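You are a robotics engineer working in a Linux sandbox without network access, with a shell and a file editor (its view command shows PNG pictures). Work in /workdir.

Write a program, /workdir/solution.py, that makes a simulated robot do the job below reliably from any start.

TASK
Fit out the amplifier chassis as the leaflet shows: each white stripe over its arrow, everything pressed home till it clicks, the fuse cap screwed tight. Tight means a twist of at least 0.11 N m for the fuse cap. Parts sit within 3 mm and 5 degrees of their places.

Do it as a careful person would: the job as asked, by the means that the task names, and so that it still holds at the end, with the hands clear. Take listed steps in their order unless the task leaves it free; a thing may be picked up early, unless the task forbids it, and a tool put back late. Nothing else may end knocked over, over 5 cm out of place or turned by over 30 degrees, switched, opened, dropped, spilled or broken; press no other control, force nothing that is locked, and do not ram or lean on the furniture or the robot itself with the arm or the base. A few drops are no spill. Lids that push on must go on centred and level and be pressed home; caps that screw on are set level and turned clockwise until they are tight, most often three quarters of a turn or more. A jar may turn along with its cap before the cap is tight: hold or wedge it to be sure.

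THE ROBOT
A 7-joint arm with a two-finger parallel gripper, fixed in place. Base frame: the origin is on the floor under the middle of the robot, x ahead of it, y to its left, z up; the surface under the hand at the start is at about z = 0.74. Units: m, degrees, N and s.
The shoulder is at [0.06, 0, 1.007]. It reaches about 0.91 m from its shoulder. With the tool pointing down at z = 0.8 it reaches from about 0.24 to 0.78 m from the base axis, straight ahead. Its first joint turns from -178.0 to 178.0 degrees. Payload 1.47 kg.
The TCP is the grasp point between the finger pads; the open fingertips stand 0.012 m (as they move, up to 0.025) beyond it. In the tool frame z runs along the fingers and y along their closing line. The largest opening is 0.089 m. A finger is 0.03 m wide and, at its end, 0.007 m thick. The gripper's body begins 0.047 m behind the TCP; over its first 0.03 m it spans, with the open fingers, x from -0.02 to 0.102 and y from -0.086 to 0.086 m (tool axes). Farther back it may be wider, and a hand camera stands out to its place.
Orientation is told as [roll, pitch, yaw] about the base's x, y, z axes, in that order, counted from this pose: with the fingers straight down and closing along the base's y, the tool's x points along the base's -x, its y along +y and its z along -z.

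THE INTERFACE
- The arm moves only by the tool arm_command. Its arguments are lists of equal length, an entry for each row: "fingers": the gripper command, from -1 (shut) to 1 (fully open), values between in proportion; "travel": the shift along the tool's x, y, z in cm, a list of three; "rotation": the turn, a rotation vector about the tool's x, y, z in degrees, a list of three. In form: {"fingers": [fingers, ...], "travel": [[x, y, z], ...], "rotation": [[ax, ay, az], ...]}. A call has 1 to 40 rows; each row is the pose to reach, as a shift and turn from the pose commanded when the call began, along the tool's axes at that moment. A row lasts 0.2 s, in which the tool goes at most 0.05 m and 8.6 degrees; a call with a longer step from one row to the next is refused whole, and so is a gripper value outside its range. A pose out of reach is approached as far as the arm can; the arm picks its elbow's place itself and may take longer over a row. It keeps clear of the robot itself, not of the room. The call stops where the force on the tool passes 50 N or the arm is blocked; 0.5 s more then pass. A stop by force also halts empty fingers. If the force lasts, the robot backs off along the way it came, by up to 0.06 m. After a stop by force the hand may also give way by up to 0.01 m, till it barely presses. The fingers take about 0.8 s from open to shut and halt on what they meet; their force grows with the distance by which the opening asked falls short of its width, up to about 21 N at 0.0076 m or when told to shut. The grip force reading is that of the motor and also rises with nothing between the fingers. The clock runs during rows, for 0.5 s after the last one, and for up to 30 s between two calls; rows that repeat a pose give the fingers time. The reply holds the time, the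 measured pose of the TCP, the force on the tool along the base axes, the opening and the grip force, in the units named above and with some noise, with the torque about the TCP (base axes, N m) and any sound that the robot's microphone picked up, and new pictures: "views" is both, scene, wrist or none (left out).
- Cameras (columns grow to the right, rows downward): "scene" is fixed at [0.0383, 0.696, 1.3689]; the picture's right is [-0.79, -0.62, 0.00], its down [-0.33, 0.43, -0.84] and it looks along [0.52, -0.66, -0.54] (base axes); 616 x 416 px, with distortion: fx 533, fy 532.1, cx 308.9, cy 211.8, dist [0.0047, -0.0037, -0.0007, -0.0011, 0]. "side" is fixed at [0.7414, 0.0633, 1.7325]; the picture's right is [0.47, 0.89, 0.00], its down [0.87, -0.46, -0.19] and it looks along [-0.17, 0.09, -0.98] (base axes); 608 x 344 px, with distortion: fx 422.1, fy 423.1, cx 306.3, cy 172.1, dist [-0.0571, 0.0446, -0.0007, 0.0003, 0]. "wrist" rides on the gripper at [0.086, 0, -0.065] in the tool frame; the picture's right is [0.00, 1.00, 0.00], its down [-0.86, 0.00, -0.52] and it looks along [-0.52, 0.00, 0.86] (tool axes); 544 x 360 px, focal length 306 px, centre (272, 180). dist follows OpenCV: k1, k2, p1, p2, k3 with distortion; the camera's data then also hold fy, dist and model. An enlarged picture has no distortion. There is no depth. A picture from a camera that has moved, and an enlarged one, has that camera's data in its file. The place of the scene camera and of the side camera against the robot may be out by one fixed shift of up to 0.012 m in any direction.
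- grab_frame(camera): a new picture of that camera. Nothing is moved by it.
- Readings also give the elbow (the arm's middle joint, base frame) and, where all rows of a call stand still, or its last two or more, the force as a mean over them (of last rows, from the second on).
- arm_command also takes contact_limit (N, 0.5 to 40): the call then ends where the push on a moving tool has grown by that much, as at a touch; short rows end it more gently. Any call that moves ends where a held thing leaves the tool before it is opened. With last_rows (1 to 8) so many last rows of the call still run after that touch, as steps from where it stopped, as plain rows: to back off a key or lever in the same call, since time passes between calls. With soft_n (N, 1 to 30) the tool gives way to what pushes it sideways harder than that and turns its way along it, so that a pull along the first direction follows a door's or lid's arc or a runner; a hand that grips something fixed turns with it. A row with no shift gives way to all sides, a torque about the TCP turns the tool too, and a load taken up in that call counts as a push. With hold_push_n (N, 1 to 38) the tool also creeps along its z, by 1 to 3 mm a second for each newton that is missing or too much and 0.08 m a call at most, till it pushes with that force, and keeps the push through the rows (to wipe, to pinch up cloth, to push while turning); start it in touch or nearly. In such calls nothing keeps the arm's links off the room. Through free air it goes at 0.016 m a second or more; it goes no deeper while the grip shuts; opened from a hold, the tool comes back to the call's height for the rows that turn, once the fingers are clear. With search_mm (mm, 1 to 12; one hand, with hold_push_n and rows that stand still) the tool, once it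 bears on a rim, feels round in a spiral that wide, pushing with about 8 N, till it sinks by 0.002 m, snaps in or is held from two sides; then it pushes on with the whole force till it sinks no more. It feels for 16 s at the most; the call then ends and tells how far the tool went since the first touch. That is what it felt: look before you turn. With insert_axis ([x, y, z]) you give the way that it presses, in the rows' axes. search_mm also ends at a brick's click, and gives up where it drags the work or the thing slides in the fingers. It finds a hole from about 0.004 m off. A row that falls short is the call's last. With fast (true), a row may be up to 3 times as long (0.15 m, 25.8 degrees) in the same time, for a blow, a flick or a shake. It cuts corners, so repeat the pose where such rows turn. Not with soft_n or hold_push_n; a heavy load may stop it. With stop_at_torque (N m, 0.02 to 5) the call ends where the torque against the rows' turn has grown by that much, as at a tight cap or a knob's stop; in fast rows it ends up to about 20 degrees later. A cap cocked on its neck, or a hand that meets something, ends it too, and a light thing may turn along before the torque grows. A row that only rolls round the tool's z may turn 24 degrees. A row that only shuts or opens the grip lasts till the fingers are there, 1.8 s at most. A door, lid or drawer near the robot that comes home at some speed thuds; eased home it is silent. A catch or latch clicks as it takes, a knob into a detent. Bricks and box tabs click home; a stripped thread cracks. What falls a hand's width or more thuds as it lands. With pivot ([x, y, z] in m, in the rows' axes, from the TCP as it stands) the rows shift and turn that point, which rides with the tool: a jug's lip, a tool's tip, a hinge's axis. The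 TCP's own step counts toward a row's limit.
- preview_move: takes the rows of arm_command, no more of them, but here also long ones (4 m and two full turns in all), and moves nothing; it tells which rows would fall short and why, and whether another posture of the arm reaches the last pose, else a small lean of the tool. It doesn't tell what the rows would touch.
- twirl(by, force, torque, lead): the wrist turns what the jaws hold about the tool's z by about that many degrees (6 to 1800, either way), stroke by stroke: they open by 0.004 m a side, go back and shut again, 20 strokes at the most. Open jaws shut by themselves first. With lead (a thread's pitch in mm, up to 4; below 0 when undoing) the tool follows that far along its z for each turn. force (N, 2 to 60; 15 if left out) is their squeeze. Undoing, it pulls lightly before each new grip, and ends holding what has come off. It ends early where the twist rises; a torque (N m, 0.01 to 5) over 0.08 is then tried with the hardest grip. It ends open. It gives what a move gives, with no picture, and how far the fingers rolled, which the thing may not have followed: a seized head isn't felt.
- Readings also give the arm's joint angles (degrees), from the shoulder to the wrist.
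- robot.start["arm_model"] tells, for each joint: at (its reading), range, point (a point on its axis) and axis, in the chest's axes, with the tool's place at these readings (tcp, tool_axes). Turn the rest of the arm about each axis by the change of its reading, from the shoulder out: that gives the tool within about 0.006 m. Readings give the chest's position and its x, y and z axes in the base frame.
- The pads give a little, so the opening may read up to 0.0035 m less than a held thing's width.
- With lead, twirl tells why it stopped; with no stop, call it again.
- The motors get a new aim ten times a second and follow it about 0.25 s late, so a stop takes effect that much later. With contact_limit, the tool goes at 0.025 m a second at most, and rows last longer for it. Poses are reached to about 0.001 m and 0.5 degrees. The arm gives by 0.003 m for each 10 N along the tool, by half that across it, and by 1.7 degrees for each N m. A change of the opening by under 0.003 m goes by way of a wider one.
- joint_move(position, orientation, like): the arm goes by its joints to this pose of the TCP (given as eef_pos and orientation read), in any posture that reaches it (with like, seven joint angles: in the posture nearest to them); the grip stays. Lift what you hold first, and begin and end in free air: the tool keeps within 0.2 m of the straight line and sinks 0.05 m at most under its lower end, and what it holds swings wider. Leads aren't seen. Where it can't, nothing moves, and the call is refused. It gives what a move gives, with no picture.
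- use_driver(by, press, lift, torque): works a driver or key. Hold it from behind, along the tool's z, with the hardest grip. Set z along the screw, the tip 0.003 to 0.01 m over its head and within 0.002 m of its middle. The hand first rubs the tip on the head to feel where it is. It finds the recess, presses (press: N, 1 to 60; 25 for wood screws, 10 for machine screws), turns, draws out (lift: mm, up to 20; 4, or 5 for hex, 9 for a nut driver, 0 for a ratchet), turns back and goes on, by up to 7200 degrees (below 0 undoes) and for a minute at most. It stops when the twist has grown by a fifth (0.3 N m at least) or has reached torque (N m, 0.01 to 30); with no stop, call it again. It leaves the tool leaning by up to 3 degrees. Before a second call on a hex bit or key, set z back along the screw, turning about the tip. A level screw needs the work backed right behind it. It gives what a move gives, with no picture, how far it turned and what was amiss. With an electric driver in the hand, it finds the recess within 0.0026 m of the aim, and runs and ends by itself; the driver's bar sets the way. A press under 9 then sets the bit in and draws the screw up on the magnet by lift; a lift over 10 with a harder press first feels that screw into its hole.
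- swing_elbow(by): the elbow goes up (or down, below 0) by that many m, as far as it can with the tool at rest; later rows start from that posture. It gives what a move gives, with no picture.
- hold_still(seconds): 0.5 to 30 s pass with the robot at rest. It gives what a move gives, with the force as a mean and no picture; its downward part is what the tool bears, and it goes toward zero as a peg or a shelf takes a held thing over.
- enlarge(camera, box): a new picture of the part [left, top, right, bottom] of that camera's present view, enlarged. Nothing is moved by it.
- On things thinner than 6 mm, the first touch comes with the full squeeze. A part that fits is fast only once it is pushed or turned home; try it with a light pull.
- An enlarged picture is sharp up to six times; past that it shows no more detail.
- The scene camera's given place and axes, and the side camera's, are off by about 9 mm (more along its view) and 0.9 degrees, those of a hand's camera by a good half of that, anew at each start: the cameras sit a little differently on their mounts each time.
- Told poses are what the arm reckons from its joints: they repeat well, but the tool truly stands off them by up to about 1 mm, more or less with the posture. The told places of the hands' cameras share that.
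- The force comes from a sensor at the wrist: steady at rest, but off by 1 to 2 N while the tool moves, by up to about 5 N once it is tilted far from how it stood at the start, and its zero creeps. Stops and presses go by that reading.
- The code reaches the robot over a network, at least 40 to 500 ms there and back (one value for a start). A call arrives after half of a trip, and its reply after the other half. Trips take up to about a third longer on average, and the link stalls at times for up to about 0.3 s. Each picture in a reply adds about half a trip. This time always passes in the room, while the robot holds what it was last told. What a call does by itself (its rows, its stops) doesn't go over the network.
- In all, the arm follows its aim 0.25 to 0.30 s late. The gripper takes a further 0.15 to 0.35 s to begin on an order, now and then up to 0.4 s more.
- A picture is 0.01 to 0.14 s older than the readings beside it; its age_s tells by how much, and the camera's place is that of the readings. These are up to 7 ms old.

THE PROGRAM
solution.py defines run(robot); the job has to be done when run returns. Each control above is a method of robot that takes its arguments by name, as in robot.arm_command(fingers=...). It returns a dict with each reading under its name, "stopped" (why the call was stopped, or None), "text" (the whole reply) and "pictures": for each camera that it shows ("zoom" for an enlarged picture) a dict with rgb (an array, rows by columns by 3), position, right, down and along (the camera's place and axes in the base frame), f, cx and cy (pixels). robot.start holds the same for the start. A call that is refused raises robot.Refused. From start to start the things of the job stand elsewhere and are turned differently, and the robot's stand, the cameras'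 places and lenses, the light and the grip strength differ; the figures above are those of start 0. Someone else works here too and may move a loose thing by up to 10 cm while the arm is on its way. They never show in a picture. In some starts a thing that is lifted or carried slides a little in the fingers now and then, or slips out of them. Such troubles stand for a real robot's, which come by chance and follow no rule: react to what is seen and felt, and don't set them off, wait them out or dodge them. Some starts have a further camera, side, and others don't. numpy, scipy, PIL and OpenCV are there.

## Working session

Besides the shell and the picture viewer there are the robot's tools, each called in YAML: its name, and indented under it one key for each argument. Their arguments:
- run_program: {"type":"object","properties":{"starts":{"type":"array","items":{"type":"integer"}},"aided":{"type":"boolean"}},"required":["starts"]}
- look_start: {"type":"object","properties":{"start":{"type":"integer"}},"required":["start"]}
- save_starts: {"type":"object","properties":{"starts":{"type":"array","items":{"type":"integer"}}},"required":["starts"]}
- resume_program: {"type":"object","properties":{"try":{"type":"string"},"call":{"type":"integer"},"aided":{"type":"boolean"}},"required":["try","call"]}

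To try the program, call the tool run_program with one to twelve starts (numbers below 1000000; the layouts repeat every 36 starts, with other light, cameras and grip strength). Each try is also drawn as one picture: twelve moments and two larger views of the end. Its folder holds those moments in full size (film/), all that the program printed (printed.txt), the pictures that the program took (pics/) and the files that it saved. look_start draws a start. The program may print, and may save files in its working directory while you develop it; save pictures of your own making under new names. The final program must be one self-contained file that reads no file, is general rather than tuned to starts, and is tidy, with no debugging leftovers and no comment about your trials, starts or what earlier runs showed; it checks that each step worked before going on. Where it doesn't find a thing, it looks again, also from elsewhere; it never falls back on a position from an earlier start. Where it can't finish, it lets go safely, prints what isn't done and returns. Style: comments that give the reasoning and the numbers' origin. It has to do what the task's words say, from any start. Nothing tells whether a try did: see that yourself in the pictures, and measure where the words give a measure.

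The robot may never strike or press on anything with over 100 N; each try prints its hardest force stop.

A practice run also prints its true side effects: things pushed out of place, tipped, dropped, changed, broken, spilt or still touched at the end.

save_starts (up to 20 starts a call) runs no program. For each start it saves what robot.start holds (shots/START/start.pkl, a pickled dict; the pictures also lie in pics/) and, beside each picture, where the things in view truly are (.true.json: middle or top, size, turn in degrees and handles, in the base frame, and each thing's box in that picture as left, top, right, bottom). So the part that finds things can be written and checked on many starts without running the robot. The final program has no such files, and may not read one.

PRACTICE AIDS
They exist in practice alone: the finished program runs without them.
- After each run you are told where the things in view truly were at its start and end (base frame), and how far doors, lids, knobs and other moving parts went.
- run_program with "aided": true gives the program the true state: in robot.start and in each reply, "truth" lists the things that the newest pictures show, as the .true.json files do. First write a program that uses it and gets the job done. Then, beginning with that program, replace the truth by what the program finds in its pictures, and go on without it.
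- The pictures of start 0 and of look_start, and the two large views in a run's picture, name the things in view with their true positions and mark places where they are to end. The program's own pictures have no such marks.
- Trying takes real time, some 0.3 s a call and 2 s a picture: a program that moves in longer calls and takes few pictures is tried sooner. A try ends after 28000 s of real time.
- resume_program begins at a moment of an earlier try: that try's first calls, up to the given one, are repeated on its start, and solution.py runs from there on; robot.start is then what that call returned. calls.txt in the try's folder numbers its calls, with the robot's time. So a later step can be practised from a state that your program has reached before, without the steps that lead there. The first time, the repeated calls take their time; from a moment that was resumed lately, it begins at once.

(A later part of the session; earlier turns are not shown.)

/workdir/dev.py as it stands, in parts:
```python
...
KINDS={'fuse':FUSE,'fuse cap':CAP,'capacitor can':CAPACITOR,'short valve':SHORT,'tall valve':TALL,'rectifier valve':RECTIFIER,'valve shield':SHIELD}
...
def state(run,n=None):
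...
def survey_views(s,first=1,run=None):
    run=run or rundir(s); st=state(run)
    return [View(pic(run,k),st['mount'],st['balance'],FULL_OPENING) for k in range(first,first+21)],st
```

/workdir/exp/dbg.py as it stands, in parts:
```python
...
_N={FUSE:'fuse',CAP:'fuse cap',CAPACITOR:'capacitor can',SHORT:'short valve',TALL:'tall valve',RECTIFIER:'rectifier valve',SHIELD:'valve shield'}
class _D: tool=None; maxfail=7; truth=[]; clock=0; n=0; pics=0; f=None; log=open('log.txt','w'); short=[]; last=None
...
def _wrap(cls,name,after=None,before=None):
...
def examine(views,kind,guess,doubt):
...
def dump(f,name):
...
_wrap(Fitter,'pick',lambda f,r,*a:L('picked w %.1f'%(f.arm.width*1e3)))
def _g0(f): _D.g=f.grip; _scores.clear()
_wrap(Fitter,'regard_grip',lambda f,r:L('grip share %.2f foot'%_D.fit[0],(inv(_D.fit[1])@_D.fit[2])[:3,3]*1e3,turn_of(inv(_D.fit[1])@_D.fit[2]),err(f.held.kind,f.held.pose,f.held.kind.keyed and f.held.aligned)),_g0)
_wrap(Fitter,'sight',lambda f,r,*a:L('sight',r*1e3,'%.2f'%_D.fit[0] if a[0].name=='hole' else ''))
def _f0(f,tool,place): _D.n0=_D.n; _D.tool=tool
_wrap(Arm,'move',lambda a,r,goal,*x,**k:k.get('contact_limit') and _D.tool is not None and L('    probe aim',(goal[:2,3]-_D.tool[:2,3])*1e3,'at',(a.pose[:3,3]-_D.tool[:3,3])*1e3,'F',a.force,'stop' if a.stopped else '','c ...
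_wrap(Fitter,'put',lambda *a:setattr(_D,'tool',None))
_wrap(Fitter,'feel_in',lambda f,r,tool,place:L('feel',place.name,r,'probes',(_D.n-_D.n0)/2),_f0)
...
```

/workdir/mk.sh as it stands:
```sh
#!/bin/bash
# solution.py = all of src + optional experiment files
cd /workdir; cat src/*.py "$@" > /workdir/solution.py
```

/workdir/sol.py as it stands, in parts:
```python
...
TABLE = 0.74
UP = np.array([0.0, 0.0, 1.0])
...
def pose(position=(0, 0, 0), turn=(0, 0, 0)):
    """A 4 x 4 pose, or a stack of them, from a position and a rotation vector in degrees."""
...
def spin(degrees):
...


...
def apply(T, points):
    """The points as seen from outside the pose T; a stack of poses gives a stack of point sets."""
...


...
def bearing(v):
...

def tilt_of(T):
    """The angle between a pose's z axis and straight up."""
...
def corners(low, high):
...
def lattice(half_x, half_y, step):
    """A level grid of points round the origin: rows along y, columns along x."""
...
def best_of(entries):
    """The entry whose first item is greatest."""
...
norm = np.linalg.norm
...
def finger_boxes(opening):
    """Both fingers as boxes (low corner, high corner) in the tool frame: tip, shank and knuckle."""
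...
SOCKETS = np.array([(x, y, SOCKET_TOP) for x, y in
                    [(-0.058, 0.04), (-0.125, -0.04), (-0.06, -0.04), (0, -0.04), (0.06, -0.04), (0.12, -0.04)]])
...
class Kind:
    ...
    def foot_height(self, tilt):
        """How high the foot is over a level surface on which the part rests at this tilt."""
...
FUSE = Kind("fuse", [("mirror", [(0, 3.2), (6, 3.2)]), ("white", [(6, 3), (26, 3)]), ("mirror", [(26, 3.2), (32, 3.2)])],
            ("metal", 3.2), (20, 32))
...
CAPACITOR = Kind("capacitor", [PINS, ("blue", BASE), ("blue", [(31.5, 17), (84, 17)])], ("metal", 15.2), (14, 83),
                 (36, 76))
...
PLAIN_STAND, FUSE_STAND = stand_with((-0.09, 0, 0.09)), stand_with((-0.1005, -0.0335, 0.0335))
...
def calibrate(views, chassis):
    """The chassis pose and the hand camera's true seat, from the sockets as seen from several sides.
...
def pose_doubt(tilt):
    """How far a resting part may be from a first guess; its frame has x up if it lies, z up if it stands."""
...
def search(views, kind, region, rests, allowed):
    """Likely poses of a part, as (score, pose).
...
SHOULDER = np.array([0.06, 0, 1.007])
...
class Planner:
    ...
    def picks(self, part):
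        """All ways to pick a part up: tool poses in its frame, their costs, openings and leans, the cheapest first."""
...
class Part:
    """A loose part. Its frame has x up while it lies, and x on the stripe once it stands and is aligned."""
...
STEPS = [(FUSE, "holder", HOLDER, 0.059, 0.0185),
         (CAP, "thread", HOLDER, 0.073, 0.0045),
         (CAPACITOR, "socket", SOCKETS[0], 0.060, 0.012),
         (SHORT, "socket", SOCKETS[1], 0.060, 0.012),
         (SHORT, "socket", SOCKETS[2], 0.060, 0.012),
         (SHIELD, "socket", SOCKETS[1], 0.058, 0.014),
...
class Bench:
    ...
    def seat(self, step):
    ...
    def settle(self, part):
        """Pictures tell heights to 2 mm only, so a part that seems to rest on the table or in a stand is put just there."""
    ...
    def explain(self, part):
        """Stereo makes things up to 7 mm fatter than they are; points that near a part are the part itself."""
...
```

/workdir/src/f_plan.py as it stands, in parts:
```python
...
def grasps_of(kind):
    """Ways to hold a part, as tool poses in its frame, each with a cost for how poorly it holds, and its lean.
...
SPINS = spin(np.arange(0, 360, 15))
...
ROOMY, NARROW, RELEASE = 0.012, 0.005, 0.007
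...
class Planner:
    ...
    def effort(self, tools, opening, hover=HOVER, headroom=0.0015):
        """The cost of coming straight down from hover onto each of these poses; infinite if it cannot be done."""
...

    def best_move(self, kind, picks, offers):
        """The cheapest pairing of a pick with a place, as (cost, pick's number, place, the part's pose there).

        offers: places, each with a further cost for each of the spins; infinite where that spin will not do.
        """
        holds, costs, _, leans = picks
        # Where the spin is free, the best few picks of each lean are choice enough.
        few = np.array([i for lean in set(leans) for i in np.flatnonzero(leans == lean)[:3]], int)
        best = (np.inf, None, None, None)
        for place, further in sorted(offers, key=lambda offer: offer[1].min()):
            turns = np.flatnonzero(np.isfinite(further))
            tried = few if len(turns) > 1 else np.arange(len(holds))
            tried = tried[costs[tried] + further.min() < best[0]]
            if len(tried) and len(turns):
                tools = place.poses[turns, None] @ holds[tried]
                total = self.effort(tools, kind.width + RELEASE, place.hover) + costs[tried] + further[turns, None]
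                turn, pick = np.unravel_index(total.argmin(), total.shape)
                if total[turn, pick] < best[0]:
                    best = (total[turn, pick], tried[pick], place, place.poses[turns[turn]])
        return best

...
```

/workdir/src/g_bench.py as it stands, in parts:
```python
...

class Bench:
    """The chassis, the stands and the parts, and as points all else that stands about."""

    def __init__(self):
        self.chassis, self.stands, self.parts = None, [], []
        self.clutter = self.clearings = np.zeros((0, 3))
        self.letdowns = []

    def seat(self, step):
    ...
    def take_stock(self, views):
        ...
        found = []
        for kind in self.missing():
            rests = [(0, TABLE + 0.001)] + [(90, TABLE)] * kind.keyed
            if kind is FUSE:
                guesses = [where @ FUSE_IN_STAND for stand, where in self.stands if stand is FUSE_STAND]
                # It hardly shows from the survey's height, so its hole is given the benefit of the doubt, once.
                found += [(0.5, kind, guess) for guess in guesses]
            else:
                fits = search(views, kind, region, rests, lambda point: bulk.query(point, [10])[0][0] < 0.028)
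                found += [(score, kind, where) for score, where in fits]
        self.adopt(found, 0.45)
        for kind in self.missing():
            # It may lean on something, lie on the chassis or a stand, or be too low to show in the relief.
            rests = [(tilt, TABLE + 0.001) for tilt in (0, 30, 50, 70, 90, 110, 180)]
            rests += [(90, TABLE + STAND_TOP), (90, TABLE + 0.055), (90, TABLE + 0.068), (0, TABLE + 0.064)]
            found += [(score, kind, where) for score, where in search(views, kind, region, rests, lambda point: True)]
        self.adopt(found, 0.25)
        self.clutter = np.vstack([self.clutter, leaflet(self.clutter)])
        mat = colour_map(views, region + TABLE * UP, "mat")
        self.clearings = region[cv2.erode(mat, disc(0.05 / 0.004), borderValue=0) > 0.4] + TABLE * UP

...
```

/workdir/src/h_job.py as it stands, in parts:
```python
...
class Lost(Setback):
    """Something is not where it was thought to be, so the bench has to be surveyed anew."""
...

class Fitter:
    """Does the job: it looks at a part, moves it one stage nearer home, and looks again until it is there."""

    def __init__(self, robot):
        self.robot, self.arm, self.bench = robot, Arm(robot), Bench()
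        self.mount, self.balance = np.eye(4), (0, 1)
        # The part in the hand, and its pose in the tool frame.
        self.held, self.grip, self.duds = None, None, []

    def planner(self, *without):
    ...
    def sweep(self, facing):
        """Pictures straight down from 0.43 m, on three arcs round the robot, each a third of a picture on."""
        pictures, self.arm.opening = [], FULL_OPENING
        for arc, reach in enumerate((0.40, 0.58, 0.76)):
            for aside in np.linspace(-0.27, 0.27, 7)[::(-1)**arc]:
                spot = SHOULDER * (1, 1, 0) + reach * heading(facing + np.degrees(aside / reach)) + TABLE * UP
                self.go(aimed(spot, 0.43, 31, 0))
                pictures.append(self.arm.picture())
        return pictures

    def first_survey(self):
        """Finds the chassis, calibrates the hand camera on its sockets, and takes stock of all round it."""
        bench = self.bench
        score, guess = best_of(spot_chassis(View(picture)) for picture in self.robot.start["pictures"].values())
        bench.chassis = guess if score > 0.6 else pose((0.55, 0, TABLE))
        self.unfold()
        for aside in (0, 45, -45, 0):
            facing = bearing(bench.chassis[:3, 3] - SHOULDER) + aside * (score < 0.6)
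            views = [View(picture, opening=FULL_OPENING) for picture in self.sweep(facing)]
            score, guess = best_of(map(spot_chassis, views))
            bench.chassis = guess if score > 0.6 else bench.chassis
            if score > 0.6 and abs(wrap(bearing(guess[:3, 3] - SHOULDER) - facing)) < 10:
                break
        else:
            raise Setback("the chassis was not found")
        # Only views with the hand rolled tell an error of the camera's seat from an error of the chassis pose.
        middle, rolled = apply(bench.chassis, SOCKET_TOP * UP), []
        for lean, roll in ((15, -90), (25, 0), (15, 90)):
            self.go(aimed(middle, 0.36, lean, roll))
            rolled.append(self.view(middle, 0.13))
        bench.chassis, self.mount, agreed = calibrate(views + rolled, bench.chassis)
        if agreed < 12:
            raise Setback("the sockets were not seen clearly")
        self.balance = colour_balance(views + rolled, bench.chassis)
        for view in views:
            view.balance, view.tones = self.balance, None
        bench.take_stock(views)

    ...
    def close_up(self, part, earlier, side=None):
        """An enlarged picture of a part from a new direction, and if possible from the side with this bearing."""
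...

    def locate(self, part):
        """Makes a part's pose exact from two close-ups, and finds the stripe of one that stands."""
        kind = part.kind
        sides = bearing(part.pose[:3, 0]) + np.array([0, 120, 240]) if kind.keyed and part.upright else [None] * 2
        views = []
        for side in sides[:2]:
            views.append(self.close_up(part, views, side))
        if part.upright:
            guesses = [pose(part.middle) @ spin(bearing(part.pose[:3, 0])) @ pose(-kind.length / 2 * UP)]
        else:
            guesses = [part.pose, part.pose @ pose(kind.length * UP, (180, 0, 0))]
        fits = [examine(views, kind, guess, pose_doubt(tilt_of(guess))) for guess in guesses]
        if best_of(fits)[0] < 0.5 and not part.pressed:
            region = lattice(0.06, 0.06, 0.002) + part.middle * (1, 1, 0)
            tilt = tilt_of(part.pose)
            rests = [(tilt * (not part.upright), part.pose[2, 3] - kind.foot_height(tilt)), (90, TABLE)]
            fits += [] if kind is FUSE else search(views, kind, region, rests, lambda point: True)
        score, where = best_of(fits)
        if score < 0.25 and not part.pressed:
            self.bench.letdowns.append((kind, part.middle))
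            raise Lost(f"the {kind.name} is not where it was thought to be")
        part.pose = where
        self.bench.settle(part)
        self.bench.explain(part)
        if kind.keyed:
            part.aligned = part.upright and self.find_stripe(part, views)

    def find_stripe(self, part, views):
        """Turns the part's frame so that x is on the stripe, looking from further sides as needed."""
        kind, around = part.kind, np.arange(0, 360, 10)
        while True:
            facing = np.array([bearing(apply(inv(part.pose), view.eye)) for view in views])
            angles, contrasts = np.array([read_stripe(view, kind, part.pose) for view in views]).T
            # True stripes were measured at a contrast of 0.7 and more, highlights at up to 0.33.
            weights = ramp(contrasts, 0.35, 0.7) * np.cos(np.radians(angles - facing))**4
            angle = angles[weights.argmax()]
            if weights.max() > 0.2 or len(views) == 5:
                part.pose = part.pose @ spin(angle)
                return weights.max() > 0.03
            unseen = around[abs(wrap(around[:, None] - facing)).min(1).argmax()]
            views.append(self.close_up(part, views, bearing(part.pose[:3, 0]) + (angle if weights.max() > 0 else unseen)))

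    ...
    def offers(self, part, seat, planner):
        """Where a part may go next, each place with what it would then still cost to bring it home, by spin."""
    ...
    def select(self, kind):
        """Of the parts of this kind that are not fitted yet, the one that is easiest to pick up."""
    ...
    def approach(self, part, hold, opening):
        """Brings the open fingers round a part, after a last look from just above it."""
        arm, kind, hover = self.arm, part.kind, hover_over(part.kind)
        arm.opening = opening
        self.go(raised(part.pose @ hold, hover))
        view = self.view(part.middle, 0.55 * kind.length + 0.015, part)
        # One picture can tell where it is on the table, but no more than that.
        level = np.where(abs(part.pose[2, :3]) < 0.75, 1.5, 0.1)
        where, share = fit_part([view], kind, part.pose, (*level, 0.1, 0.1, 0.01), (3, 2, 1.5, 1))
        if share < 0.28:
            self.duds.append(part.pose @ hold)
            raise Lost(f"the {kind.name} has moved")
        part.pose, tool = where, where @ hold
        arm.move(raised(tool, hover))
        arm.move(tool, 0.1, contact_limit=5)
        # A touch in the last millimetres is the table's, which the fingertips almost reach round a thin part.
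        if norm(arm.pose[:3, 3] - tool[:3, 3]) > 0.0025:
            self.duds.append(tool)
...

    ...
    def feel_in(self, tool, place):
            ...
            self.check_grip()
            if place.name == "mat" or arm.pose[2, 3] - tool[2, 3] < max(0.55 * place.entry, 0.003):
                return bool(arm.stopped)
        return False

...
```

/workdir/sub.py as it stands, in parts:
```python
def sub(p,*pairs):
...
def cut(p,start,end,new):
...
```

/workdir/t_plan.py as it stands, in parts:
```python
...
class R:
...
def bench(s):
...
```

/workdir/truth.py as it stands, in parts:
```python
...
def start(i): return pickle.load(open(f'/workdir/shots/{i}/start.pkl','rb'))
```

View /workdir/tmp/m.png

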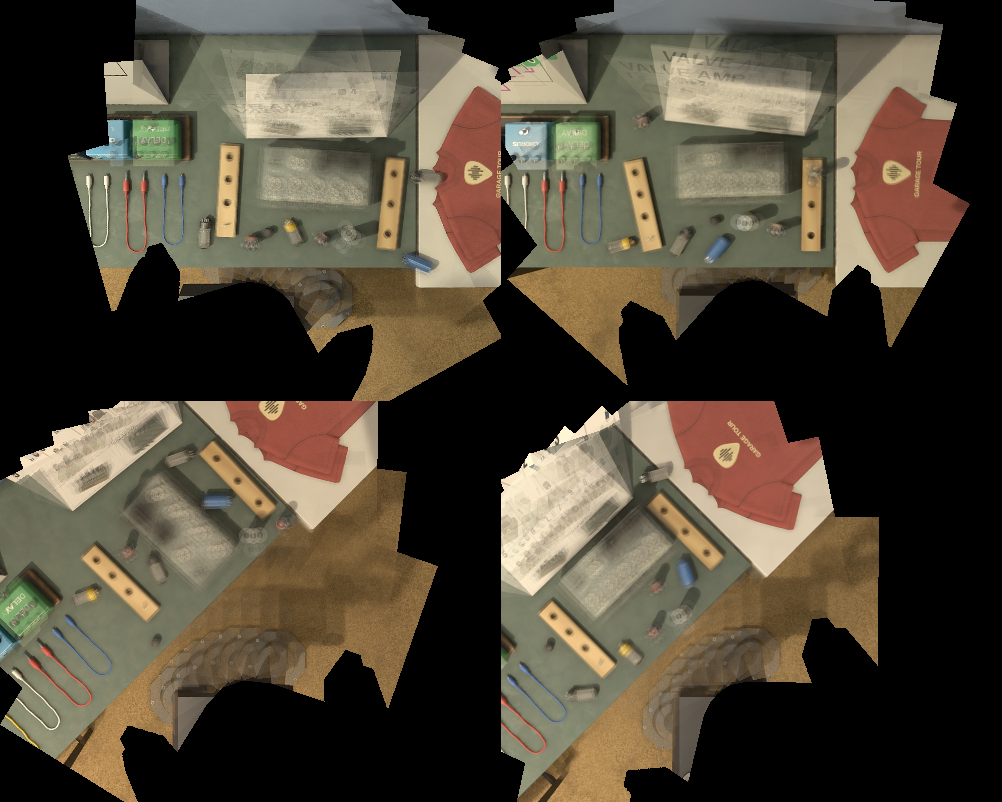

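```bash
cd /workdir && cat sub.py | head -30 && ./px <<'E'
from sub import *
sub('h_job.py','''for aside in np.linspace(-0.27, 0.27, 7)[::(-1)**arc]:''','''for aside in np.linspace(-0.38, 0.38, 9)[::(-1)**arc]:''',
'''        # Only views with the hand rolled tell''','''        # The front row of sockets looks the same turned round, and a shield's top may pass for the sixth socket.
        turned = bench.chassis @ pose(2 * SOCKETS[3] * (1, 1, 0)) @ spin(180)
        bench.chassis = max((calibrate(views, guess) for guess in (bench.chassis, turned)), key=lambda fit: fit[2])[0]
        # Only views with the hand rolled tell''',
'''        if kind.keyed:
            holes = self.bench.holes(part)
            for hole, onward in zip(holes, planner.onward(kind, seat, holes)):
                onward = np.minimum(onward, 10)
                offers.append((hole, 3 + (onward if part.aligned else onward.mean() * every)))
        if not kind.keyed and kind is not FUSE:
            offers += [(spot, 7 * every) for spot in self.bench.spots(kind, planner.terrain, lying=False)]
        if not part.upright:
            offers += [(spot, 11 * every) for spot in self.bench.spots(kind, planner.terrain, lying=True)]
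''','''        if kind.keyed:
            holes = self.bench.holes(part)
            for hole, onward in zip(holes, planner.onward(kind, seat, holes)):
                onward = np.minimum(onward, 10)
                offers.append((hole, 3 + (onward if part.aligned else onward.mean() * every)))
        if not kind.keyed and kind is not FUSE:
            offers += [(spot, 7 * every) for spot in self.bench.spots(kind, planner.terrain, lying=False)]
        if not part.upright:
            spots = self.bench.spots(kind, planner.terrain, lying=True)
            offers += zip(spots, 9 + planner.onward_lying(kind, [place for place, _ in offers], spots))
''',
'''        if share < 0.28:''','''        if share < 0.18:''',
'''            if place.name == "mat" or arm.pose[2, 3] - tool[2, 3] < max(0.55 * place.entry, 0.003):
                return bool(arm.stopped)''','''            if arm.clicked:
                return True
            if place.name == "mat" or arm.pose[2, 3] - tool[2, 3] < 0.002 + 0.55 * (place.entry - 0.004):
                return bool(arm.stopped)''')
sub('f_plan.py','''    def best_move(self''','''    def onward_lying(self, kind, goals, places):
        """For a part that lies in each place, turned by each of the spins: the cost of standing it up in one of the goals."""
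        grasps, costs, leans = grasps_of(kind)
        holds = spin(180 * (leans < 0)) @ grasps
        clear = apply(holds, corners(*finger_boxes(kind.width)[0]))[..., 0].min(1) > -0.85 * kind.radius
        few = [np.where(clear & (leans == lean), costs, np.inf).argmin() for lean in set(leans[clear & (abs(leans) < 78)])]
        finish = self.effort(np.vstack([goal.poses for goal in goals])[:, None] @ holds[few], kind.width + RELEASE).min(0)
        starts = np.array([place.poses for place in places]).reshape(-1, len(SPINS), 1, 4, 4) @ holds[few]
        return (self.effort(starts, kind.width + ROOMY, headroom=0.1 * kind.radius) + costs[few] + finish).min(-1)

    def best_move(self''')
sub('g_bench.py','''                fits = search(views, kind, region, rests, lambda point: bulk.query(point, [10])[0][0] < 0.028)''',
'''                fits = search(views, kind, region, rests, lambda point: off_base(point) and bulk.query(point, [10])[0][0] < 0.028)''',
'''search(views, kind, region, rests, lambda point: True)]''','''search(views, kind, region, rests, off_base)]''',
'''class Bench:''','''def off_base(point):
    """The bench begins 0.24 m from the shoulder's axis; what shows nearer than that is the robot's own stand."""
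    return norm((point - SHOULDER)[:2]) > 0.23


class Bench:''')
E
grep -n "0.55 \* place.entry\|entry" src/*.py | head -20; ./px <<'E'
from dev import *
for k in KINDS.values():
    g,c,l=grasps_of(k); h=spin(180*(l<0))@g
    clear=apply(h,corners(*finger_boxes(k.width)[0]))[...,0].min(1)>-0.85*k.radius
    print(k.name,len(g),sorted(set(l[clear].tolist())))
E
```

```text
def sub(p,*pairs):
    p='/workdir/'+(p if '/' in p else 'src/'+p); s=open(p).read()
    for a,b in zip(pairs[::2],pairs[1::2]):
        assert s.count(a)==1,(s.count(a),a)
        s=s.replace(a,b)
    open(p,'w').write(s)
def cut(p,start,end,new):
    p='/workdir/'+(p if '/' in p else 'src/'+p); s=open(p).read()
    a=s.index(start); b=s.index(end,a) if end else len(s)
    open(p,'w').write(s[:a]+new+s[b:])
src/a_base.py:115:    """The entry whose first item is greatest."""
src/a_base.py:116:    return max(entries, key=lambda entry: entry[0])
src/c_view.py:139:        seen = [entry for entry in seen if entry[2] is not None]
src/d_part.py:208:    for score, guess, tilt in sorted(guesses, key=lambda entry: -entry[0]):
src/d_relief.py:67:    return [(kind, where) for share, kind, where in sorted(stands, key=lambda entry: -entry[0])[:2] if share > 0.15]
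src/f_plan.py:160:                    best, choice = min((best, choice), (cost, way), key=lambda entry: entry[0])
src/f_plan.py:261:                best = min(best, (cost, starts[costs.argmin()], opening, travel, way[1]), key=lambda entry: entry[0])
src/g_bench.py:24:    def __init__(self, name, where, entry, hover=HOVER, attitude=np.eye(4)):
src/g_bench.py:25:        self.name, self.pose, self.entry, self.hover = name, where, entry, hover
src/g_bench.py:66:        kind, name, (x, y, _), height, entry = step
src/g_bench.py:69:        return Place(name, self.chassis @ pose((x, y, height), -90 * UP), entry, hover)
src/g_bench.py:155:        def trust(entry):
src/g_bench.py:156:            score, kind, where = entry
src/g_bench.py:159:        for _, kind, where in sorted(filter(lambda entry: trust(entry) > least, found), key=trust, reverse=True):
src/h_job.py:285:            above = pose(offset + (place.entry + 0.004) * UP) @ tool
src/h_job.py:294:            if place.name == "mat" or arm.pose[2, 3] - tool[2, 3] < 0.002 + 0.55 * (place.entry - 0.004):
fuse 107 [-130, -110, -75, -65, -55, -45, -35, 35, 45, 55, 65, 75, 110, 130]
fuse cap 164 [-130, -110, -90, -75, -65, -55, -45, -35, 35, 45, 55, 65, 75, 90, 110, 130]
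capacitor 511 [-130, -110, -90, -75, -65, -55, -45, -35, 35, 45, 55, 65, 75, 90, 110, 130]
short valve 330 [-130, -110, -90, -75, -65, -55, -45, -35, 35, 45, 55, 65, 75, 90, 110, 130]
tall valve 510 [-130, -110, -90, -75, -65, -55, -45, -35, 35, 45, 55, 65, 75, 90, 110, 130]
rectifier 428 [-130, -110, -90, -75, -65, -55, -45, -35, 35, 45, 55, 65, 75, 90, 110, 130]
shield 365 [-130, -110, -90, -75, -65, -55, -45, -35, 0, 35, 45, 55, 65, 75, 90, 110, 130]
```

```bash
cd /workdir && ./px <<'E'
from sub import *
cut('h_job.py','    def locate(self, part):','    def find_stripe(','''    def locate(self, part):
        """Makes a part's pose exact from two close-ups, or three if in doubt, and finds the stripe of one that stands."""
        kind, views = part.kind, []
        for side in bearing(part.pose[:3, 0]) + np.array([0, 120, 240]):
            views.append(self.close_up(part, views, side if kind.keyed and part.upright else None))
            score, where = recognise(views, part) if len(views) > 1 else (0, None)
            if score > 0.45 or len(views) > 1 and score < 0.2 and not part.pressed:
                break
        # True parts score 0.37 and more; the fuse's empty hole, with its bright rim, scores up to 0.47.
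        if score < (0.2 if part.pressed else 0.5 if kind is FUSE else 0.34):
            self.bench.letdowns.append((kind, part.middle))
            part.pressed = False
            raise Lost(f"the {kind.name} is not where it was thought to be")
        part.pose = where
        self.bench.settle(part)
        self.bench.explain(part)
        if kind.keyed:
            part.aligned = part.upright and self.find_stripe(part, views)

''')
sub('h_job.py','class Fitter:','''def recognise(views, part):
    """The score and pose that best fit close-ups of a part. It may sit askew, lie the other way round, or lie nearby."""
    kind, tilt = part.kind, tilt_of(part.pose)
    if part.upright:
        guess = pose(part.middle) @ spin(bearing(part.pose[:3, 0])) @ pose(-kind.length / 2 * UP)
        askew = examine(views, kind, part.pose, pose_doubt(30))
        fits = [examine(views, kind, guess, pose_doubt(0)), (0.85 * askew[0], askew[1])]
    else:
        guesses = part.pose, part.pose @ pose(kind.length * UP, (180, 0, 0))
        fits = [examine(views, kind, guess, pose_doubt(tilt_of(guess))) for guess in guesses]
    if best_of(fits)[0] < 0.5 and not part.pressed and kind is not FUSE:
        rests = [(tilt * (not part.upright), part.pose[2, 3] - kind.foot_height(tilt)), (90, TABLE)]
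        fits += search(views, kind, lattice(0.06, 0.06, 0.002) + part.middle * (1, 1, 0), rests, off_base)
    return best_of(fits)


class Fitter:''')
sub('exp/dbg.py','''def _g0(f): _D.g=f.grip; _scores.clear()
''','''def _g0(f): _D.g=f.grip; _scores.clear()
def case(f,name,**k):
    p=dict(list(_D.last['pictures'].values())[0]); p.pop('rgb')
    pickle.dump(dict(pic=_D.pics,tool=f.arm.pose,width=f.arm.width,truth=_D.truth,mount=f.mount,balance=f.balance,**k),open('%s%d.pkl'%(name,_D.n),'wb'))
_wrap(Fitter,'regard_grip',lambda f,r:case(f,'grip',grip=_D.g,kind=_N[f.held.kind],aligned=f.held.aligned))
''')
sub('dev.py','for k in range(first,first+21)],st','for k in range(first,first+(21 if run<"020" else 27))],st')
E
./mk.sh exp/dbg.py && ./px <<'E'
from t_plan import *
st=state('019_start372',111)
f=Fitter(R(truth.start(0))); b=f.bench
b.chassis=st['chassis']; b.stands=[(FUSE_STAND if k else PLAIN_STAND,w) for k,w in st['stands']]; b.parts=[Part(KINDS[p[0]],p[1]) for p in st['parts']]; b.clutter=st['clutter']; b.clearings=st['clearings']
part=f.select(CAPACITOR); seat=b.seat(STEPS[2])
for it in range(3):
    t=time.time(); pl=f.planner(part); picks=pl.picks(part); c,i,place,goal=pl.best_move(part.kind,picks,f.offers(part,seat,pl))
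    print(c,picks[1][i],picks[3][i],place.name,goal[:3,3],bearing(goal[:3,2]),time.time()-t); part.pose=goal
    if it==0: print(sorted(set(picks[3].tolist())),[ (l,round(picks[1][picks[3]==l].min(),1)) for l in set(picks[3].tolist())])
E
```

```text
16.146909681774748 1.6371740739605225 -110 mat [0.3401 0.0264 0.757 ] -120.00000000000001 2.166919231414795
[-130, -110, -90, -75, -65, -55, -45, 90, 110, 130] [(130, np.float64(3.6)), (-90, np.float64(1.7)), (-55, np.float64(6.3)), (110, np.float64(1.6)), (-110, np.float64(1.6)), (-45, np.float64(11.4)), (-75, np.float64(2.0)), (90, np.float64(1.3)), (-130, np.float64(2.5)), (-65, np.float64(4.6))]
7.186700090666408 2.8594755791698403 55 hole [0.5352 0.3459 0.7445] -101.67116157358043 2.2583398818969727
3.654400000379288 0.32720000037595837 0 hole [ 0.4382 -0.1795  0.7445] -48.6469426910934 3.594787120819092Traceback (most recent call last):
  File "/workdir/_x.py", line 46, in <module>
    sub('dev.py','for k in range(first,first+21)],st','for k in range(first,first+(21 if run<"020" else 27))],st')
    ~~~^^^^^^^^^^^^^^^^^^^^^^^^^^^^^^^^^^^^^^^^^^^^^^^^^^^^^^^^^^^^^^^^^^^^^^^^^^^^^^^^^^^^^^^^^^^^^^^^^^^^^^^^^^^
  File "/workdir/sub.py", line 2, in sub
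    p='/workdir/'+(p if '/' in p else 'src/'+p); s=open(p).read()
                                                   ~~~~^^^
FileNotFoundError: [Errno 2] No such file or directory: '/workdir/src/dev.py'
```

```bash
cd /workdir && ./px <<'E'
from sub import *
sub('./dev.py','for k in range(first,first+21)],st','for k in range(first,first+(21 if run<"020" else 27))],st')
E
./mk.sh exp/dbg.py && python -c "import solution"
```

```text
(no output)
```

run_program:
  starts: [732,733,735,736,737,738,739,740,741,742,744,747]
  aided: true

```text
start 732: the program ran to its end; ended at 1058 s after 424 calls; force stops 0; side effects: none; picture: runs/020_start732/film.png
truly, at the start (base frame, m): amplifier chassis middle [0.533, 0.062, 0.798], turned -88.0 degrees; fuse middle [0.338, 0.303, 0.759], turned 103.0 degrees; short valve middle [0.368, -0.075, 0.776], turned 136.0 degrees; short valve middle [0.686, 0.326, 0.776], turned -68.0 degrees; tall valve middle [0.326, 0.213, 0.756], turned -120.0 degrees; tall valve middle [0.527, -0.18, 0.791], turned -99.0 degrees; rectifier valve middle [0.315, 0.389, 0.756], turned 17.0 degrees; capacitor can middle [0.302, 0.108, 0.757], turned 51.0 degrees; valve shield middle [0.395, 0.012, 0.779], turned -140.0 degrees; fuse cap middle [0.389, 0.114, 0.752], turned -100.0 degrees; leaflet middle [0.762, 0.042, 0.873], turned -96.0 degrees; valve stand middle [0.435, 0.325, 0.749], turned -77.0 degrees; valve stand middle [0.437, -0.179, 0.749], turned -91.0 degrees
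truly, at the end (base frame, m): amplifier chassis middle [0.533, 0.062, 0.798], turned -88.0 degrees; short valve middle [0.5, 0.121, 0.835], turned -88.0 degrees; short valve middle [0.497, 0.186, 0.835], turned -88.0 degrees; tall valve middle [0.504, 0.001, 0.846], turned -89.0 degrees; tall valve middle [0.502, 0.061, 0.846], turned -88.0 degrees; rectifier valve middle [0.506, -0.059, 0.841], turned -89.0 degrees; capacitor can middle [0.58, 0.122, 0.842], turned -88.0 degrees; valve shield middle [0.497, 0.186, 0.837], turned -48.0 degrees; fuse cap middle [0.577, 0.189, 0.823], turned -139.0 degrees; valve stand middle [0.437, -0.179, 0.749], turned -91.0 degrees; leaflet middle [0.762, 0.042, 0.873], turned -96.0 degrees
calls 424 pics 140 cpu 178 []

start 733: the program ran to its end; ended at 1199 s after 467 calls; force stops 0; side effects: none; picture: runs/020_start733/film.png
truly, at the start (base frame, m): amplifier chassis middle [0.515, -0.198, 0.798], turned -94.0 degrees; fuse middle [0.379, 0.072, 0.759], turned 87.0 degrees; short valve middle [0.336, -0.216, 0.776], turned -62.0 degrees; short valve middle [0.334, -0.005, 0.776], turned -100.0 degrees; tall valve middle [0.356, 0.136, 0.756], turned -94.0 degrees; tall valve middle [0.518, -0.524, 0.756], turned 175.0 degrees; rectifier valve middle [0.355, -0.129, 0.756], turned -66.0 degrees; capacitor can middle [0.267, -0.491, 0.757], turned 156.0 degrees; valve shield middle [0.346, -0.297, 0.779], turned -65.0 degrees; fuse cap middle [0.356, -0.052, 0.752], turned 8.0 degrees; valve stand middle [0.479, 0.066, 0.749], turned -93.0 degrees; leaflet middle [0.734, -0.197, 0.873], turned -89.0 degrees; valve stand middle [0.44, -0.42, 0.749], turned -96.0 degrees
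truly, at the end (base frame, m): amplifier chassis middle [0.515, -0.198, 0.798], turned -94.0 degrees; short valve middle [0.492, -0.071, 0.835], turned -93.0 degrees; short valve middle [0.488, -0.136, 0.835], turned -94.0 degrees; tall valve middle [0.481, -0.256, 0.846], turned -94.0 degrees; tall valve middle [0.484, -0.196, 0.846], turned -93.0 degrees; rectifier valve middle [0.477, -0.316, 0.841], turned -94.0 degrees; capacitor can middle [0.568, -0.143, 0.842], turned -94.0 degrees; valve shield middle [0.492, -0.071, 0.837], turned 155.0 degrees; fuse cap middle [0.572, -0.076, 0.823], turned -176.0 degrees; valve stand middle [0.44, -0.42, 0.749], turned -96.0 degrees; leaflet middle [0.734, -0.197, 0.873], turned -89.0 degrees
calls 467 pics 124 cpu 183 ['169:the capacitor did not go into the hole', '258:the arm did not arrive (None)']

start 735: the program ran to its end; ended at 1183 s after 426 calls; force stops 0; side effects: none; picture: runs/020_start735/film.png
truly, at the start (base frame, m): amplifier chassis middle [0.426, 0.424, 0.798], turned -46.0 degrees; fuse middle [0.112, 0.435, 0.759], turned 132.0 degrees; short valve middle [0.398, 0.239, 0.776], turned 123.0 degrees; short valve middle [0.025, 0.481, 0.776], turned 169.0 degrees; tall valve middle [0.153, 0.616, 0.756], turned 57.0 degrees; tall valve middle [0.664, 0.323, 0.756], turned -176.0 degrees; rectifier valve middle [0.083, 0.549, 0.756], turned -40.0 degrees; capacitor can middle [0.311, 0.218, 0.757], turned 48.0 degrees; valve shield middle [0.363, 0.295, 0.779], turned -16.0 degrees; fuse cap middle [0.239, 0.401, 0.752], turned -120.0 degrees; valve stand middle [0.186, 0.502, 0.749], turned -48.0 degrees
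truly, at the end (base frame, m): amplifier chassis middle [0.426, 0.424, 0.798], turned -46.0 degrees; short valve middle [0.318, 0.494, 0.835], turned -46.0 degrees; short valve middle [0.362, 0.446, 0.835], turned -47.0 degrees; tall valve middle [0.404, 0.403, 0.846], turned -46.0 degrees; tall valve middle [0.445, 0.36, 0.846], turned -47.0 degrees; rectifier valve middle [0.486, 0.316, 0.841], turned -46.0 degrees; capacitor can middle [0.422, 0.5, 0.842], turned -47.0 degrees; valve shield middle [0.318, 0.494, 0.837], turned -33.0 degrees; fuse cap middle [0.375, 0.549, 0.823], turned 35.0 degrees; valve stand middle [0.518, 0.199, 0.749], turned -45.0 degrees; leaflet middle [0.543, 0.655, 0.873], turned -50.0 degrees; valve stand middle [0.186, 0.502, 0.749], turned -48.0 degrees
calls 426 pics 127 cpu 171 ['145:the arm did not arrive (None)', '148:the arm did not arrive (None)']

start 736: the program ran to its end; ended at 1091 s after 456 calls; force stops 0; side effects: none; picture: runs/020_start736/film.png
truly, at the start (base frame, m): amplifier chassis middle [0.565, 0.181, 0.798], turned -90.0 degrees; fuse middle [0.462, 0.388, 0.759], turned 88.0 degrees; short valve middle [0.7, 0.077, 0.776], turned 151.0 degrees; short valve middle [0.766, 0.459, 0.776], turned -160.0 degrees; tall valve middle [0.722, 0.185, 0.756], turned 164.0 degrees; tall valve middle [0.719, -0.028, 0.756], turned -101.0 degrees; rectifier valve middle [0.449, 0.472, 0.756], turned -53.0 degrees; capacitor can middle [0.742, -0.146, 0.757], turned -163.0 degrees; valve shield middle [0.427, 0.044, 0.779], turned 120.0 degrees; fuse cap middle [0.444, 0.297, 0.752], turned 138.0 degrees; valve stand middle [0.522, -0.077, 0.749], turned -84.0 degrees
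truly, at the end (base frame, m): amplifier chassis middle [0.565, 0.181, 0.798], turned -90.0 degrees; short valve middle [0.534, 0.306, 0.835], turned -90.0 degrees; short valve middle [0.534, 0.241, 0.835], turned -90.0 degrees; tall valve middle [0.534, 0.181, 0.846], turned -90.0 degrees; tall valve middle [0.534, 0.121, 0.846], turned -90.0 degrees; rectifier valve middle [0.534, 0.061, 0.841], turned -90.0 degrees; capacitor can middle [0.614, 0.239, 0.842], turned -90.0 degrees; valve shield middle [0.534, 0.306, 0.837], turned 60.0 degrees; fuse cap middle [0.614, 0.306, 0.823], turned 79.0 degrees; valve stand middle [0.522, -0.075, 0.749], turned -84.0 degrees; leaflet middle [0.884, 0.118, 0.873], turned -92.0 degrees; valve stand middle [0.562, 0.385, 0.749], turned -92.0 degrees
calls 456 pics 127 cpu 177 ['211:the short valve did not go into the socket']

start 737: the program ran to its end; ended at 1240 s after 534 calls; force stops 0; side effects: none; picture: runs/020_start737/film.png
truly, at the start (base frame, m): amplifier chassis middle [0.394, 0.398, 0.798], turned -45.0 degrees; fuse middle [0.149, 0.584, 0.759], turned 122.0 degrees; short valve middle [0.617, 0.22, 0.776], turned -37.0 degrees; short valve middle [0.158, 0.432, 0.776], turned -115.0 degrees; tall valve middle [0.508, 0.46, 0.756], turned -120.0 degrees; tall valve middle [0.551, 0.094, 0.756], turned -130.0 degrees; rectifier valve middle [0.286, 0.298, 0.756], turned -98.0 degrees; capacitor can middle [0.426, 0.05, 0.757], turned 74.0 degrees; valve shield middle [0.326, 0.215, 0.779], turned -144.0 degrees; fuse cap middle [0.231, 0.26, 0.752], turned -77.0 degrees; valve stand middle [0.518, 0.199, 0.749], turned -45.0 degrees
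truly, at the end (base frame, m): amplifier chassis middle [0.394, 0.398, 0.798], turned -45.0 degrees; short valve middle [0.197, 0.614, 0.784], turned -158.0 degrees; short valve middle [0.284, 0.465, 0.835], turned -45.0 degrees; tall valve middle [0.508, 0.46, 0.756], turned -120.0 degrees; tall valve middle [0.551, 0.094, 0.756], turned -130.0 degrees; rectifier valve middle [0.286, 0.298, 0.756], turned -98.0 degrees; capacitor can middle [0.387, 0.474, 0.842], turned -45.0 degrees; valve shield middle [0.326, 0.215, 0.779], turned -144.0 degrees; fuse cap middle [0.34, 0.521, 0.823], turned 1.0 degrees; valve stand middle [0.221, 0.633, 0.749], turned -59.0 degrees; blue power plug middle [0.108, 0.681, 0.746], turned -45.0 degrees; blue power lead middle [0.01, 0.62, 0.742]; blue power plug middle [0.071, 0.718, 0.746], turned -45.0 degrees; red patch plug middle [0.026, 0.756, 0.747], turned -45.0 degrees; red patch lead middle [-0.081, 0.685, 0.743]; red patch plug middle [-0.011, 0.793, 0.747], turned -45.0 degrees
calls 534 pics 142 cpu 225 ['137:the capacitor slipped out of the fingers', '301:the short valve did not go into the hole', '337:the short valve did not go into the hole', '372:the short valve did not go into the hole', '407:the short valve did not go into the hole', '442:the short valve did not go into the hole', '445:there was no place for the short valve', '534:the short valve is not where it was thought to be']

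start 738: the program ran to its end; ended at 1231 s after 472 calls; force stops 0; side effects: none; picture: runs/020_start738/film.png
truly, at the start (base frame, m): amplifier chassis middle [0.571, 0.29, 0.798], turned -42.0 degrees; fuse middle [0.314, 0.356, 0.759], turned 131.0 degrees; short valve middle [0.555, 0.078, 0.776], turned -50.0 degrees; short valve middle [0.413, 0.145, 0.776], turned 19.0 degrees; tall valve middle [0.355, 0.245, 0.756], turned -134.0 degrees; tall valve middle [0.808, 0.205, 0.756], turned -137.0 degrees; rectifier valve middle [0.406, 0.559, 0.756], turned -44.0 degrees; capacitor can middle [0.483, 0.176, 0.757], turned -115.0 degrees; valve shield middle [0.481, 0.066, 0.779], turned 124.0 degrees; fuse cap middle [0.318, 0.453, 0.752], turned -12.0 degrees; blue power lead middle [0.187, 0.514, 0.742]; valve stand middle [0.389, 0.422, 0.749], turned -49.0 degrees; blue power plug middle [0.285, 0.575, 0.746], turned -45.0 degrees; blue power plug middle [0.248, 0.611, 0.746], turned -45.0 degrees; red patch lead middle [0.096, 0.579, 0.743]; red patch plug middle [0.203, 0.65, 0.747], turned -45.0 degrees
truly, at the end (base frame, m): amplifier chassis middle [0.571, 0.29, 0.798], turned -42.0 degrees; short valve middle [0.457, 0.351, 0.835], turned -42.0 degrees; short valve middle [0.505, 0.307, 0.835], turned -42.0 degrees; tall valve middle [0.55, 0.267, 0.846], turned -42.0 degrees; tall valve middle [0.594, 0.227, 0.846], turned -42.0 degrees; rectifier valve middle [0.639, 0.187, 0.841], turned -42.0 degrees; capacitor can middle [0.561, 0.365, 0.842], turned -41.0 degrees; valve shield middle [0.457, 0.351, 0.837], turned -8.0 degrees; fuse cap middle [0.511, 0.41, 0.823], turned 71.0 degrees; valve stand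 middle [0.689, 0.082, 0.749], turned -46.0 degrees; leaflet middle [0.707, 0.487, 0.873], turned -44.0 degrees; valve stand middle [0.389, 0.422, 0.749], turned -49.0 degrees
calls 472 pics 157 cpu 234 ['295:there is no way to move the tall valve']

start 739: the program ran to its end; ended at 1180 s after 496 calls; force stops 0; side effects: none; picture: runs/020_start739/film.png
truly, at the start (base frame, m): amplifier chassis middle [0.633, 0.168, 0.798], turned -83.0 degrees; fuse middle [0.459, 0.387, 0.759], turned 90.0 degrees; short valve middle [0.391, -0.108, 0.776], turned -91.0 degrees; short valve middle [0.485, 0.47, 0.776], turned 169.0 degrees; tall valve middle [0.45, 0.297, 0.756], turned 46.0 degrees; tall valve middle [0.441, 0.011, 0.756], turned -63.0 degrees; rectifier valve middle [0.474, 0.162, 0.756], turned -16.0 degrees; capacitor can middle [0.521, -0.126, 0.757], turned -92.0 degrees; valve shield middle [0.399, 0.083, 0.779], turned -172.0 degrees; fuse cap middle [0.598, 0.455, 0.752], turned 172.0 degrees
truly, at the end (base frame, m): amplifier chassis middle [0.633, 0.168, 0.798], turned -83.0 degrees; short valve middle [0.595, 0.224, 0.835], turned -82.0 degrees; short valve middle [0.588, 0.288, 0.835], turned -84.0 degrees; tall valve middle [0.602, 0.164, 0.846], turned -84.0 degrees; tall valve middle [0.609, 0.105, 0.846], turned -82.0 degrees; rectifier valve middle [0.616, 0.045, 0.841], turned -85.0 degrees; capacitor can middle [0.675, 0.231, 0.842], turned -83.0 degrees; valve shield middle [0.588, 0.288, 0.837], turned 9.0 degrees; fuse cap middle [0.667, 0.298, 0.823], turned 19.0 degrees; valve stand middle [0.557, -0.075, 0.749], turned -90.0 degrees; leaflet middle [0.906, 0.111, 0.873], turned -90.0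 degrees; valve stand middle [0.559, 0.387, 0.749], turned -90.0 degrees
calls 496 pics 162 cpu 223 ['91:the fuse cap has moved']

start 740: the program ran to its end; ended at 1007 s after 395 calls; force stops 0; side effects: none; picture: runs/020_start740/film.png
truly, at the start (base frame, m): amplifier chassis middle [0.472, 0.409, 0.798], turned -43.0 degrees; fuse middle [0.195, 0.451, 0.759], turned 135.0 degrees; short valve middle [0.447, 0.187, 0.776], turned -155.0 degrees; short valve middle [0.232, 0.333, 0.776], turned -153.0 degrees; tall valve middle [0.337, 0.593, 0.791], turned -20.0 degrees; tall valve middle [0.68, 0.377, 0.756], turned -163.0 degrees; rectifier valve middle [0.204, 0.591, 0.756], turned -34.0 degrees; capacitor can middle [0.732, 0.292, 0.757], turned 140.0 degrees; valve shield middle [0.325, 0.303, 0.779], turned -97.0 degrees; fuse cap middle [0.406, 0.618, 0.752], turned 18.0 degrees; valve stand middle [0.266, 0.522, 0.749], turned -45.0 degrees; blue power lead middle [0.081, 0.62, 0.742]; blue power plug middle [0.179, 0.681, 0.746], turned -45.0 degrees
truly, at the end (base frame, m): amplifier chassis middle [0.472, 0.409, 0.798], turned -43.0 degrees; short valve middle [0.36, 0.472, 0.835], turned -43.0 degrees; short valve middle [0.407, 0.428, 0.835], turned -43.0 degrees; tall valve middle [0.451, 0.386, 0.846], turned -44.0 degrees; tall valve middle [0.494, 0.345, 0.846], turned -43.0 degrees; rectifier valve middle [0.538, 0.304, 0.841], turned -43.0 degrees; capacitor can middle [0.463, 0.484, 0.842], turned -43.0 degrees; valve shield middle [0.36, 0.472, 0.837], turned 165.0 degrees; fuse cap middle [0.415, 0.53, 0.823], turned 97.0 degrees; valve stand middle [0.588, 0.199, 0.749], turned -45.0 degrees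; leaflet middle [0.665, 0.627, 0.873], turned -50.0 degrees; valve stand middle [0.266, 0.523, 0.749], turned -45.0 degrees
calls 395 pics 123 cpu 168 []

start 741: the program ran to its end; ended at 1251 s after 447 calls; force stops 0; side effects: none; picture: runs/020_start741/film.png
truly, at the start (base frame, m): amplifier chassis middle [0.24, -0.539, 0.798], turned -130.0 degrees; fuse middle [0.278, -0.256, 0.759], turned 47.0 degrees; short valve middle [0.077, -0.319, 0.776], turned -39.0 degrees; short valve middle [0.211, -0.286, 0.776], turned -32.0 degrees; tall valve middle [0.088, -0.417, 0.756], turned -50.0 degrees; tall valve middle [-0.105, -0.5, 0.756], turned 122.0 degrees; rectifier valve middle [0.513, -0.373, 0.756], turned -122.0 degrees; capacitor can middle [0.007, -0.394, 0.757], turned -34.0 degrees; valve shield middle [0.166, -0.356, 0.779], turned -21.0 degrees; fuse cap middle [0.126, -0.279, 0.752], turned -153.0 degrees; valve stand middle [0.022, -0.624, 0.749], turned -135.0 degrees
truly, at the end (base frame, m): amplifier chassis middle [0.24, -0.539, 0.798], turned -130.0 degrees; short valve middle [0.254, -0.473, 0.835], turned -131.0 degrees; short valve middle [0.296, -0.423, 0.835], turned -130.0 degrees; tall valve middle [0.216, -0.519, 0.846], turned -130.0 degrees; tall valve middle [0.177, -0.565, 0.846], turned -129.0 degrees; rectifier valve middle [0.139, -0.611, 0.841], turned -131.0 degrees; capacitor can middle [0.314, -0.526, 0.842], turned -130.0 degrees; valve shield middle [0.296, -0.423, 0.837], turned 119.0 degrees; fuse cap middle [0.358, -0.475, 0.823], turned -12.0 degrees; valve stand middle [0.022, -0.624, 0.749], turned -135.0 degrees; leaflet middle [0.442, -0.709, 0.873], turned -136.0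 degrees; red t-shirt middle [-0.192, -0.888, 0.742], its own corners (two of the hem, then the upper outer ends) [[-0.474, -0.934, 0.742], [-0.238, -1.17, 0.742], [0.066, -0.985, 0.741], [-0.29, -0.628, 0.743]], the middle of its top edge [-0.049, -0.745, 0.742], 100% lying open
calls 447 pics 148 cpu 205 ['128:the capacitor has moved']

start 742: the program ran to its end; ended at 1100 s after 447 calls; force stops 0; side effects: none; picture: runs/020_start742/film.png
truly, at the start (base frame, m): amplifier chassis middle [0.472, 0.432, 0.798], turned -47.0 degrees; fuse middle [0.226, 0.486, 0.759], turned 142.0 degrees; short valve middle [0.459, 0.202, 0.776], turned 62.0 degrees; short valve middle [0.175, 0.4, 0.776], turned 65.0 degrees; tall valve middle [0.264, 0.363, 0.756], turned 160.0 degrees; tall valve middle [0.753, 0.372, 0.756], turned 45.0 degrees; rectifier valve middle [0.328, 0.269, 0.756], turned 174.0 degrees; capacitor can middle [0.772, 0.244, 0.757], turned -67.0 degrees; valve shield middle [0.405, 0.147, 0.779], turned -39.0 degrees; fuse cap middle [0.256, 0.639, 0.752], turned -43.0 degrees; valve stand middle [0.287, 0.565, 0.749], turned -38.0 degrees; blue power lead middle [0.081, 0.62, 0.742]; blue power plug middle [0.179, 0.681, 0.746], turned -45.0 degrees; blue power plug middle [0.142, 0.718, 0.746], turned -45.0 degrees
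truly, at the end (base frame, m): amplifier chassis middle [0.472, 0.432, 0.798], turned -47.0 degrees; short valve middle [0.364, 0.502, 0.835], turned -48.0 degrees; short valve middle [0.408, 0.455, 0.835], turned -47.0 degrees; tall valve middle [0.449, 0.411, 0.846], turned -47.0 degrees; tall valve middle [0.49, 0.367, 0.846], turned -47.0 degrees; rectifier valve middle [0.53, 0.323, 0.841], turned -48.0 degrees; capacitor can middle [0.468, 0.507, 0.842], turned -47.0 degrees; valve shield middle [0.364, 0.502, 0.837], turned -177.0 degrees; fuse cap middle [0.423, 0.557, 0.823], turned -83.0 degrees; valve stand middle [0.589, 0.2, 0.749], turned -45.0 degrees; leaflet middle [0.654, 0.601, 0.873], turned -40.0 degrees; valve stand middle [0.287, 0.566, 0.749], turned -38.0 degrees
calls 447 pics 131 cpu 175 ['199:the capacitor did not go into the socket']

start 744: the program ran to its end; ended at 1026 s after 418 calls; force stops 0; side effects: none; picture: runs/020_start744/film.png
truly, at the start (base frame, m): amplifier chassis middle [0.676, -0.205, 0.798], turned -87.0 degrees; fuse middle [0.463, 0.022, 0.759], turned 109.0 degrees; short valve middle [0.433, -0.458, 0.776], turned -81.0 degrees; short valve middle [0.777, 0.058, 0.776], turned 59.0 degrees; tall valve middle [0.519, -0.165, 0.756], turned -118.0 degrees; tall valve middle [0.587, -0.471, 0.756], turned -86.0 degrees; rectifier valve middle [0.466, -0.229, 0.756], turned 119.0 degrees; capacitor can middle [0.526, -0.293, 0.757], turned -4.0 degrees; valve shield middle [0.47, -0.306, 0.779], turned -2.0 degrees; fuse cap middle [0.427, -0.362, 0.752], turned -60.0 degrees
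truly, at the end (base frame, m): amplifier chassis middle [0.676, -0.205, 0.798], turned -87.0 degrees; short valve middle [0.64, -0.082, 0.835], turned -88.0 degrees; short valve middle [0.642, -0.147, 0.835], turned -88.0 degrees; tall valve middle [0.645, -0.207, 0.846], turned -88.0 degrees; tall valve middle [0.648, -0.267, 0.846], turned -88.0 degrees; rectifier valve middle [0.65, -0.326, 0.841], turned -87.0 degrees; capacitor can middle [0.722, -0.145, 0.842], turned -87.0 degrees; valve shield middle [0.64, -0.082, 0.837], turned 31.0 degrees; fuse cap middle [0.72, -0.078, 0.823], turned -148.0 degrees; valve stand middle [0.607, -0.425, 0.749], turned -90.0 degrees; leaflet middle [0.936, -0.226, 0.873], turned -90.0 degrees
calls 418 pics 120 cpu 168 []

start 747: the program ran to its end; ended at 1238 s after 500 calls; force stops 0; side effects: none; picture: runs/020_start747/film.png
truly, at the start (base frame, m): amplifier chassis middle [0.642, 0.234, 0.798], turned -94.0 degrees; short valve middle [0.72, 0.022, 0.776], turned -11.0 degrees; short valve middle [0.533, 0.413, 0.755], turned 5.0 degrees; tall valve middle [0.414, 0.413, 0.756], turned -105.0 degrees; tall valve middle [0.725, -0.039, 0.756], turned -101.0 degrees; rectifier valve middle [0.486, 0.341, 0.756], turned 76.0 degrees; capacitor can middle [0.468, 0.123, 0.757], turned 121.0 degrees; valve shield middle [0.378, 0.126, 0.779], turned -41.0 degrees; fuse cap middle [0.387, -0.004, 0.752], turned -161.0 degrees; valve stand middle [0.557, 0.025, 0.749], turned -90.0 degrees
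truly, at the end (base frame, m): amplifier chassis middle [0.642, 0.234, 0.798], turned -94.0 degrees; short valve middle [0.62, 0.361, 0.835], turned -94.0 degrees; short valve middle [0.615, 0.296, 0.835], turned -95.0 degrees; tall valve middle [0.611, 0.236, 0.846], turned -95.0 degrees; tall valve middle [0.607, 0.176, 0.846], turned -95.0 degrees; rectifier valve middle [0.603, 0.117, 0.841], turned -94.0 degrees; capacitor can middle [0.695, 0.289, 0.842], turned -94.0 degrees; valve shield middle [0.62, 0.361, 0.837], turned 146.0 degrees; fuse cap middle [0.7, 0.356, 0.823], turned 106.0 degrees; valve stand middle [0.557, 0.026, 0.749], turned -90.0 degrees; leaflet middle [0.883, 0.218, 0.873], turned -92.0 degrees
calls 500 pics 166 cpu 213 ['267:the shield has moved']
```

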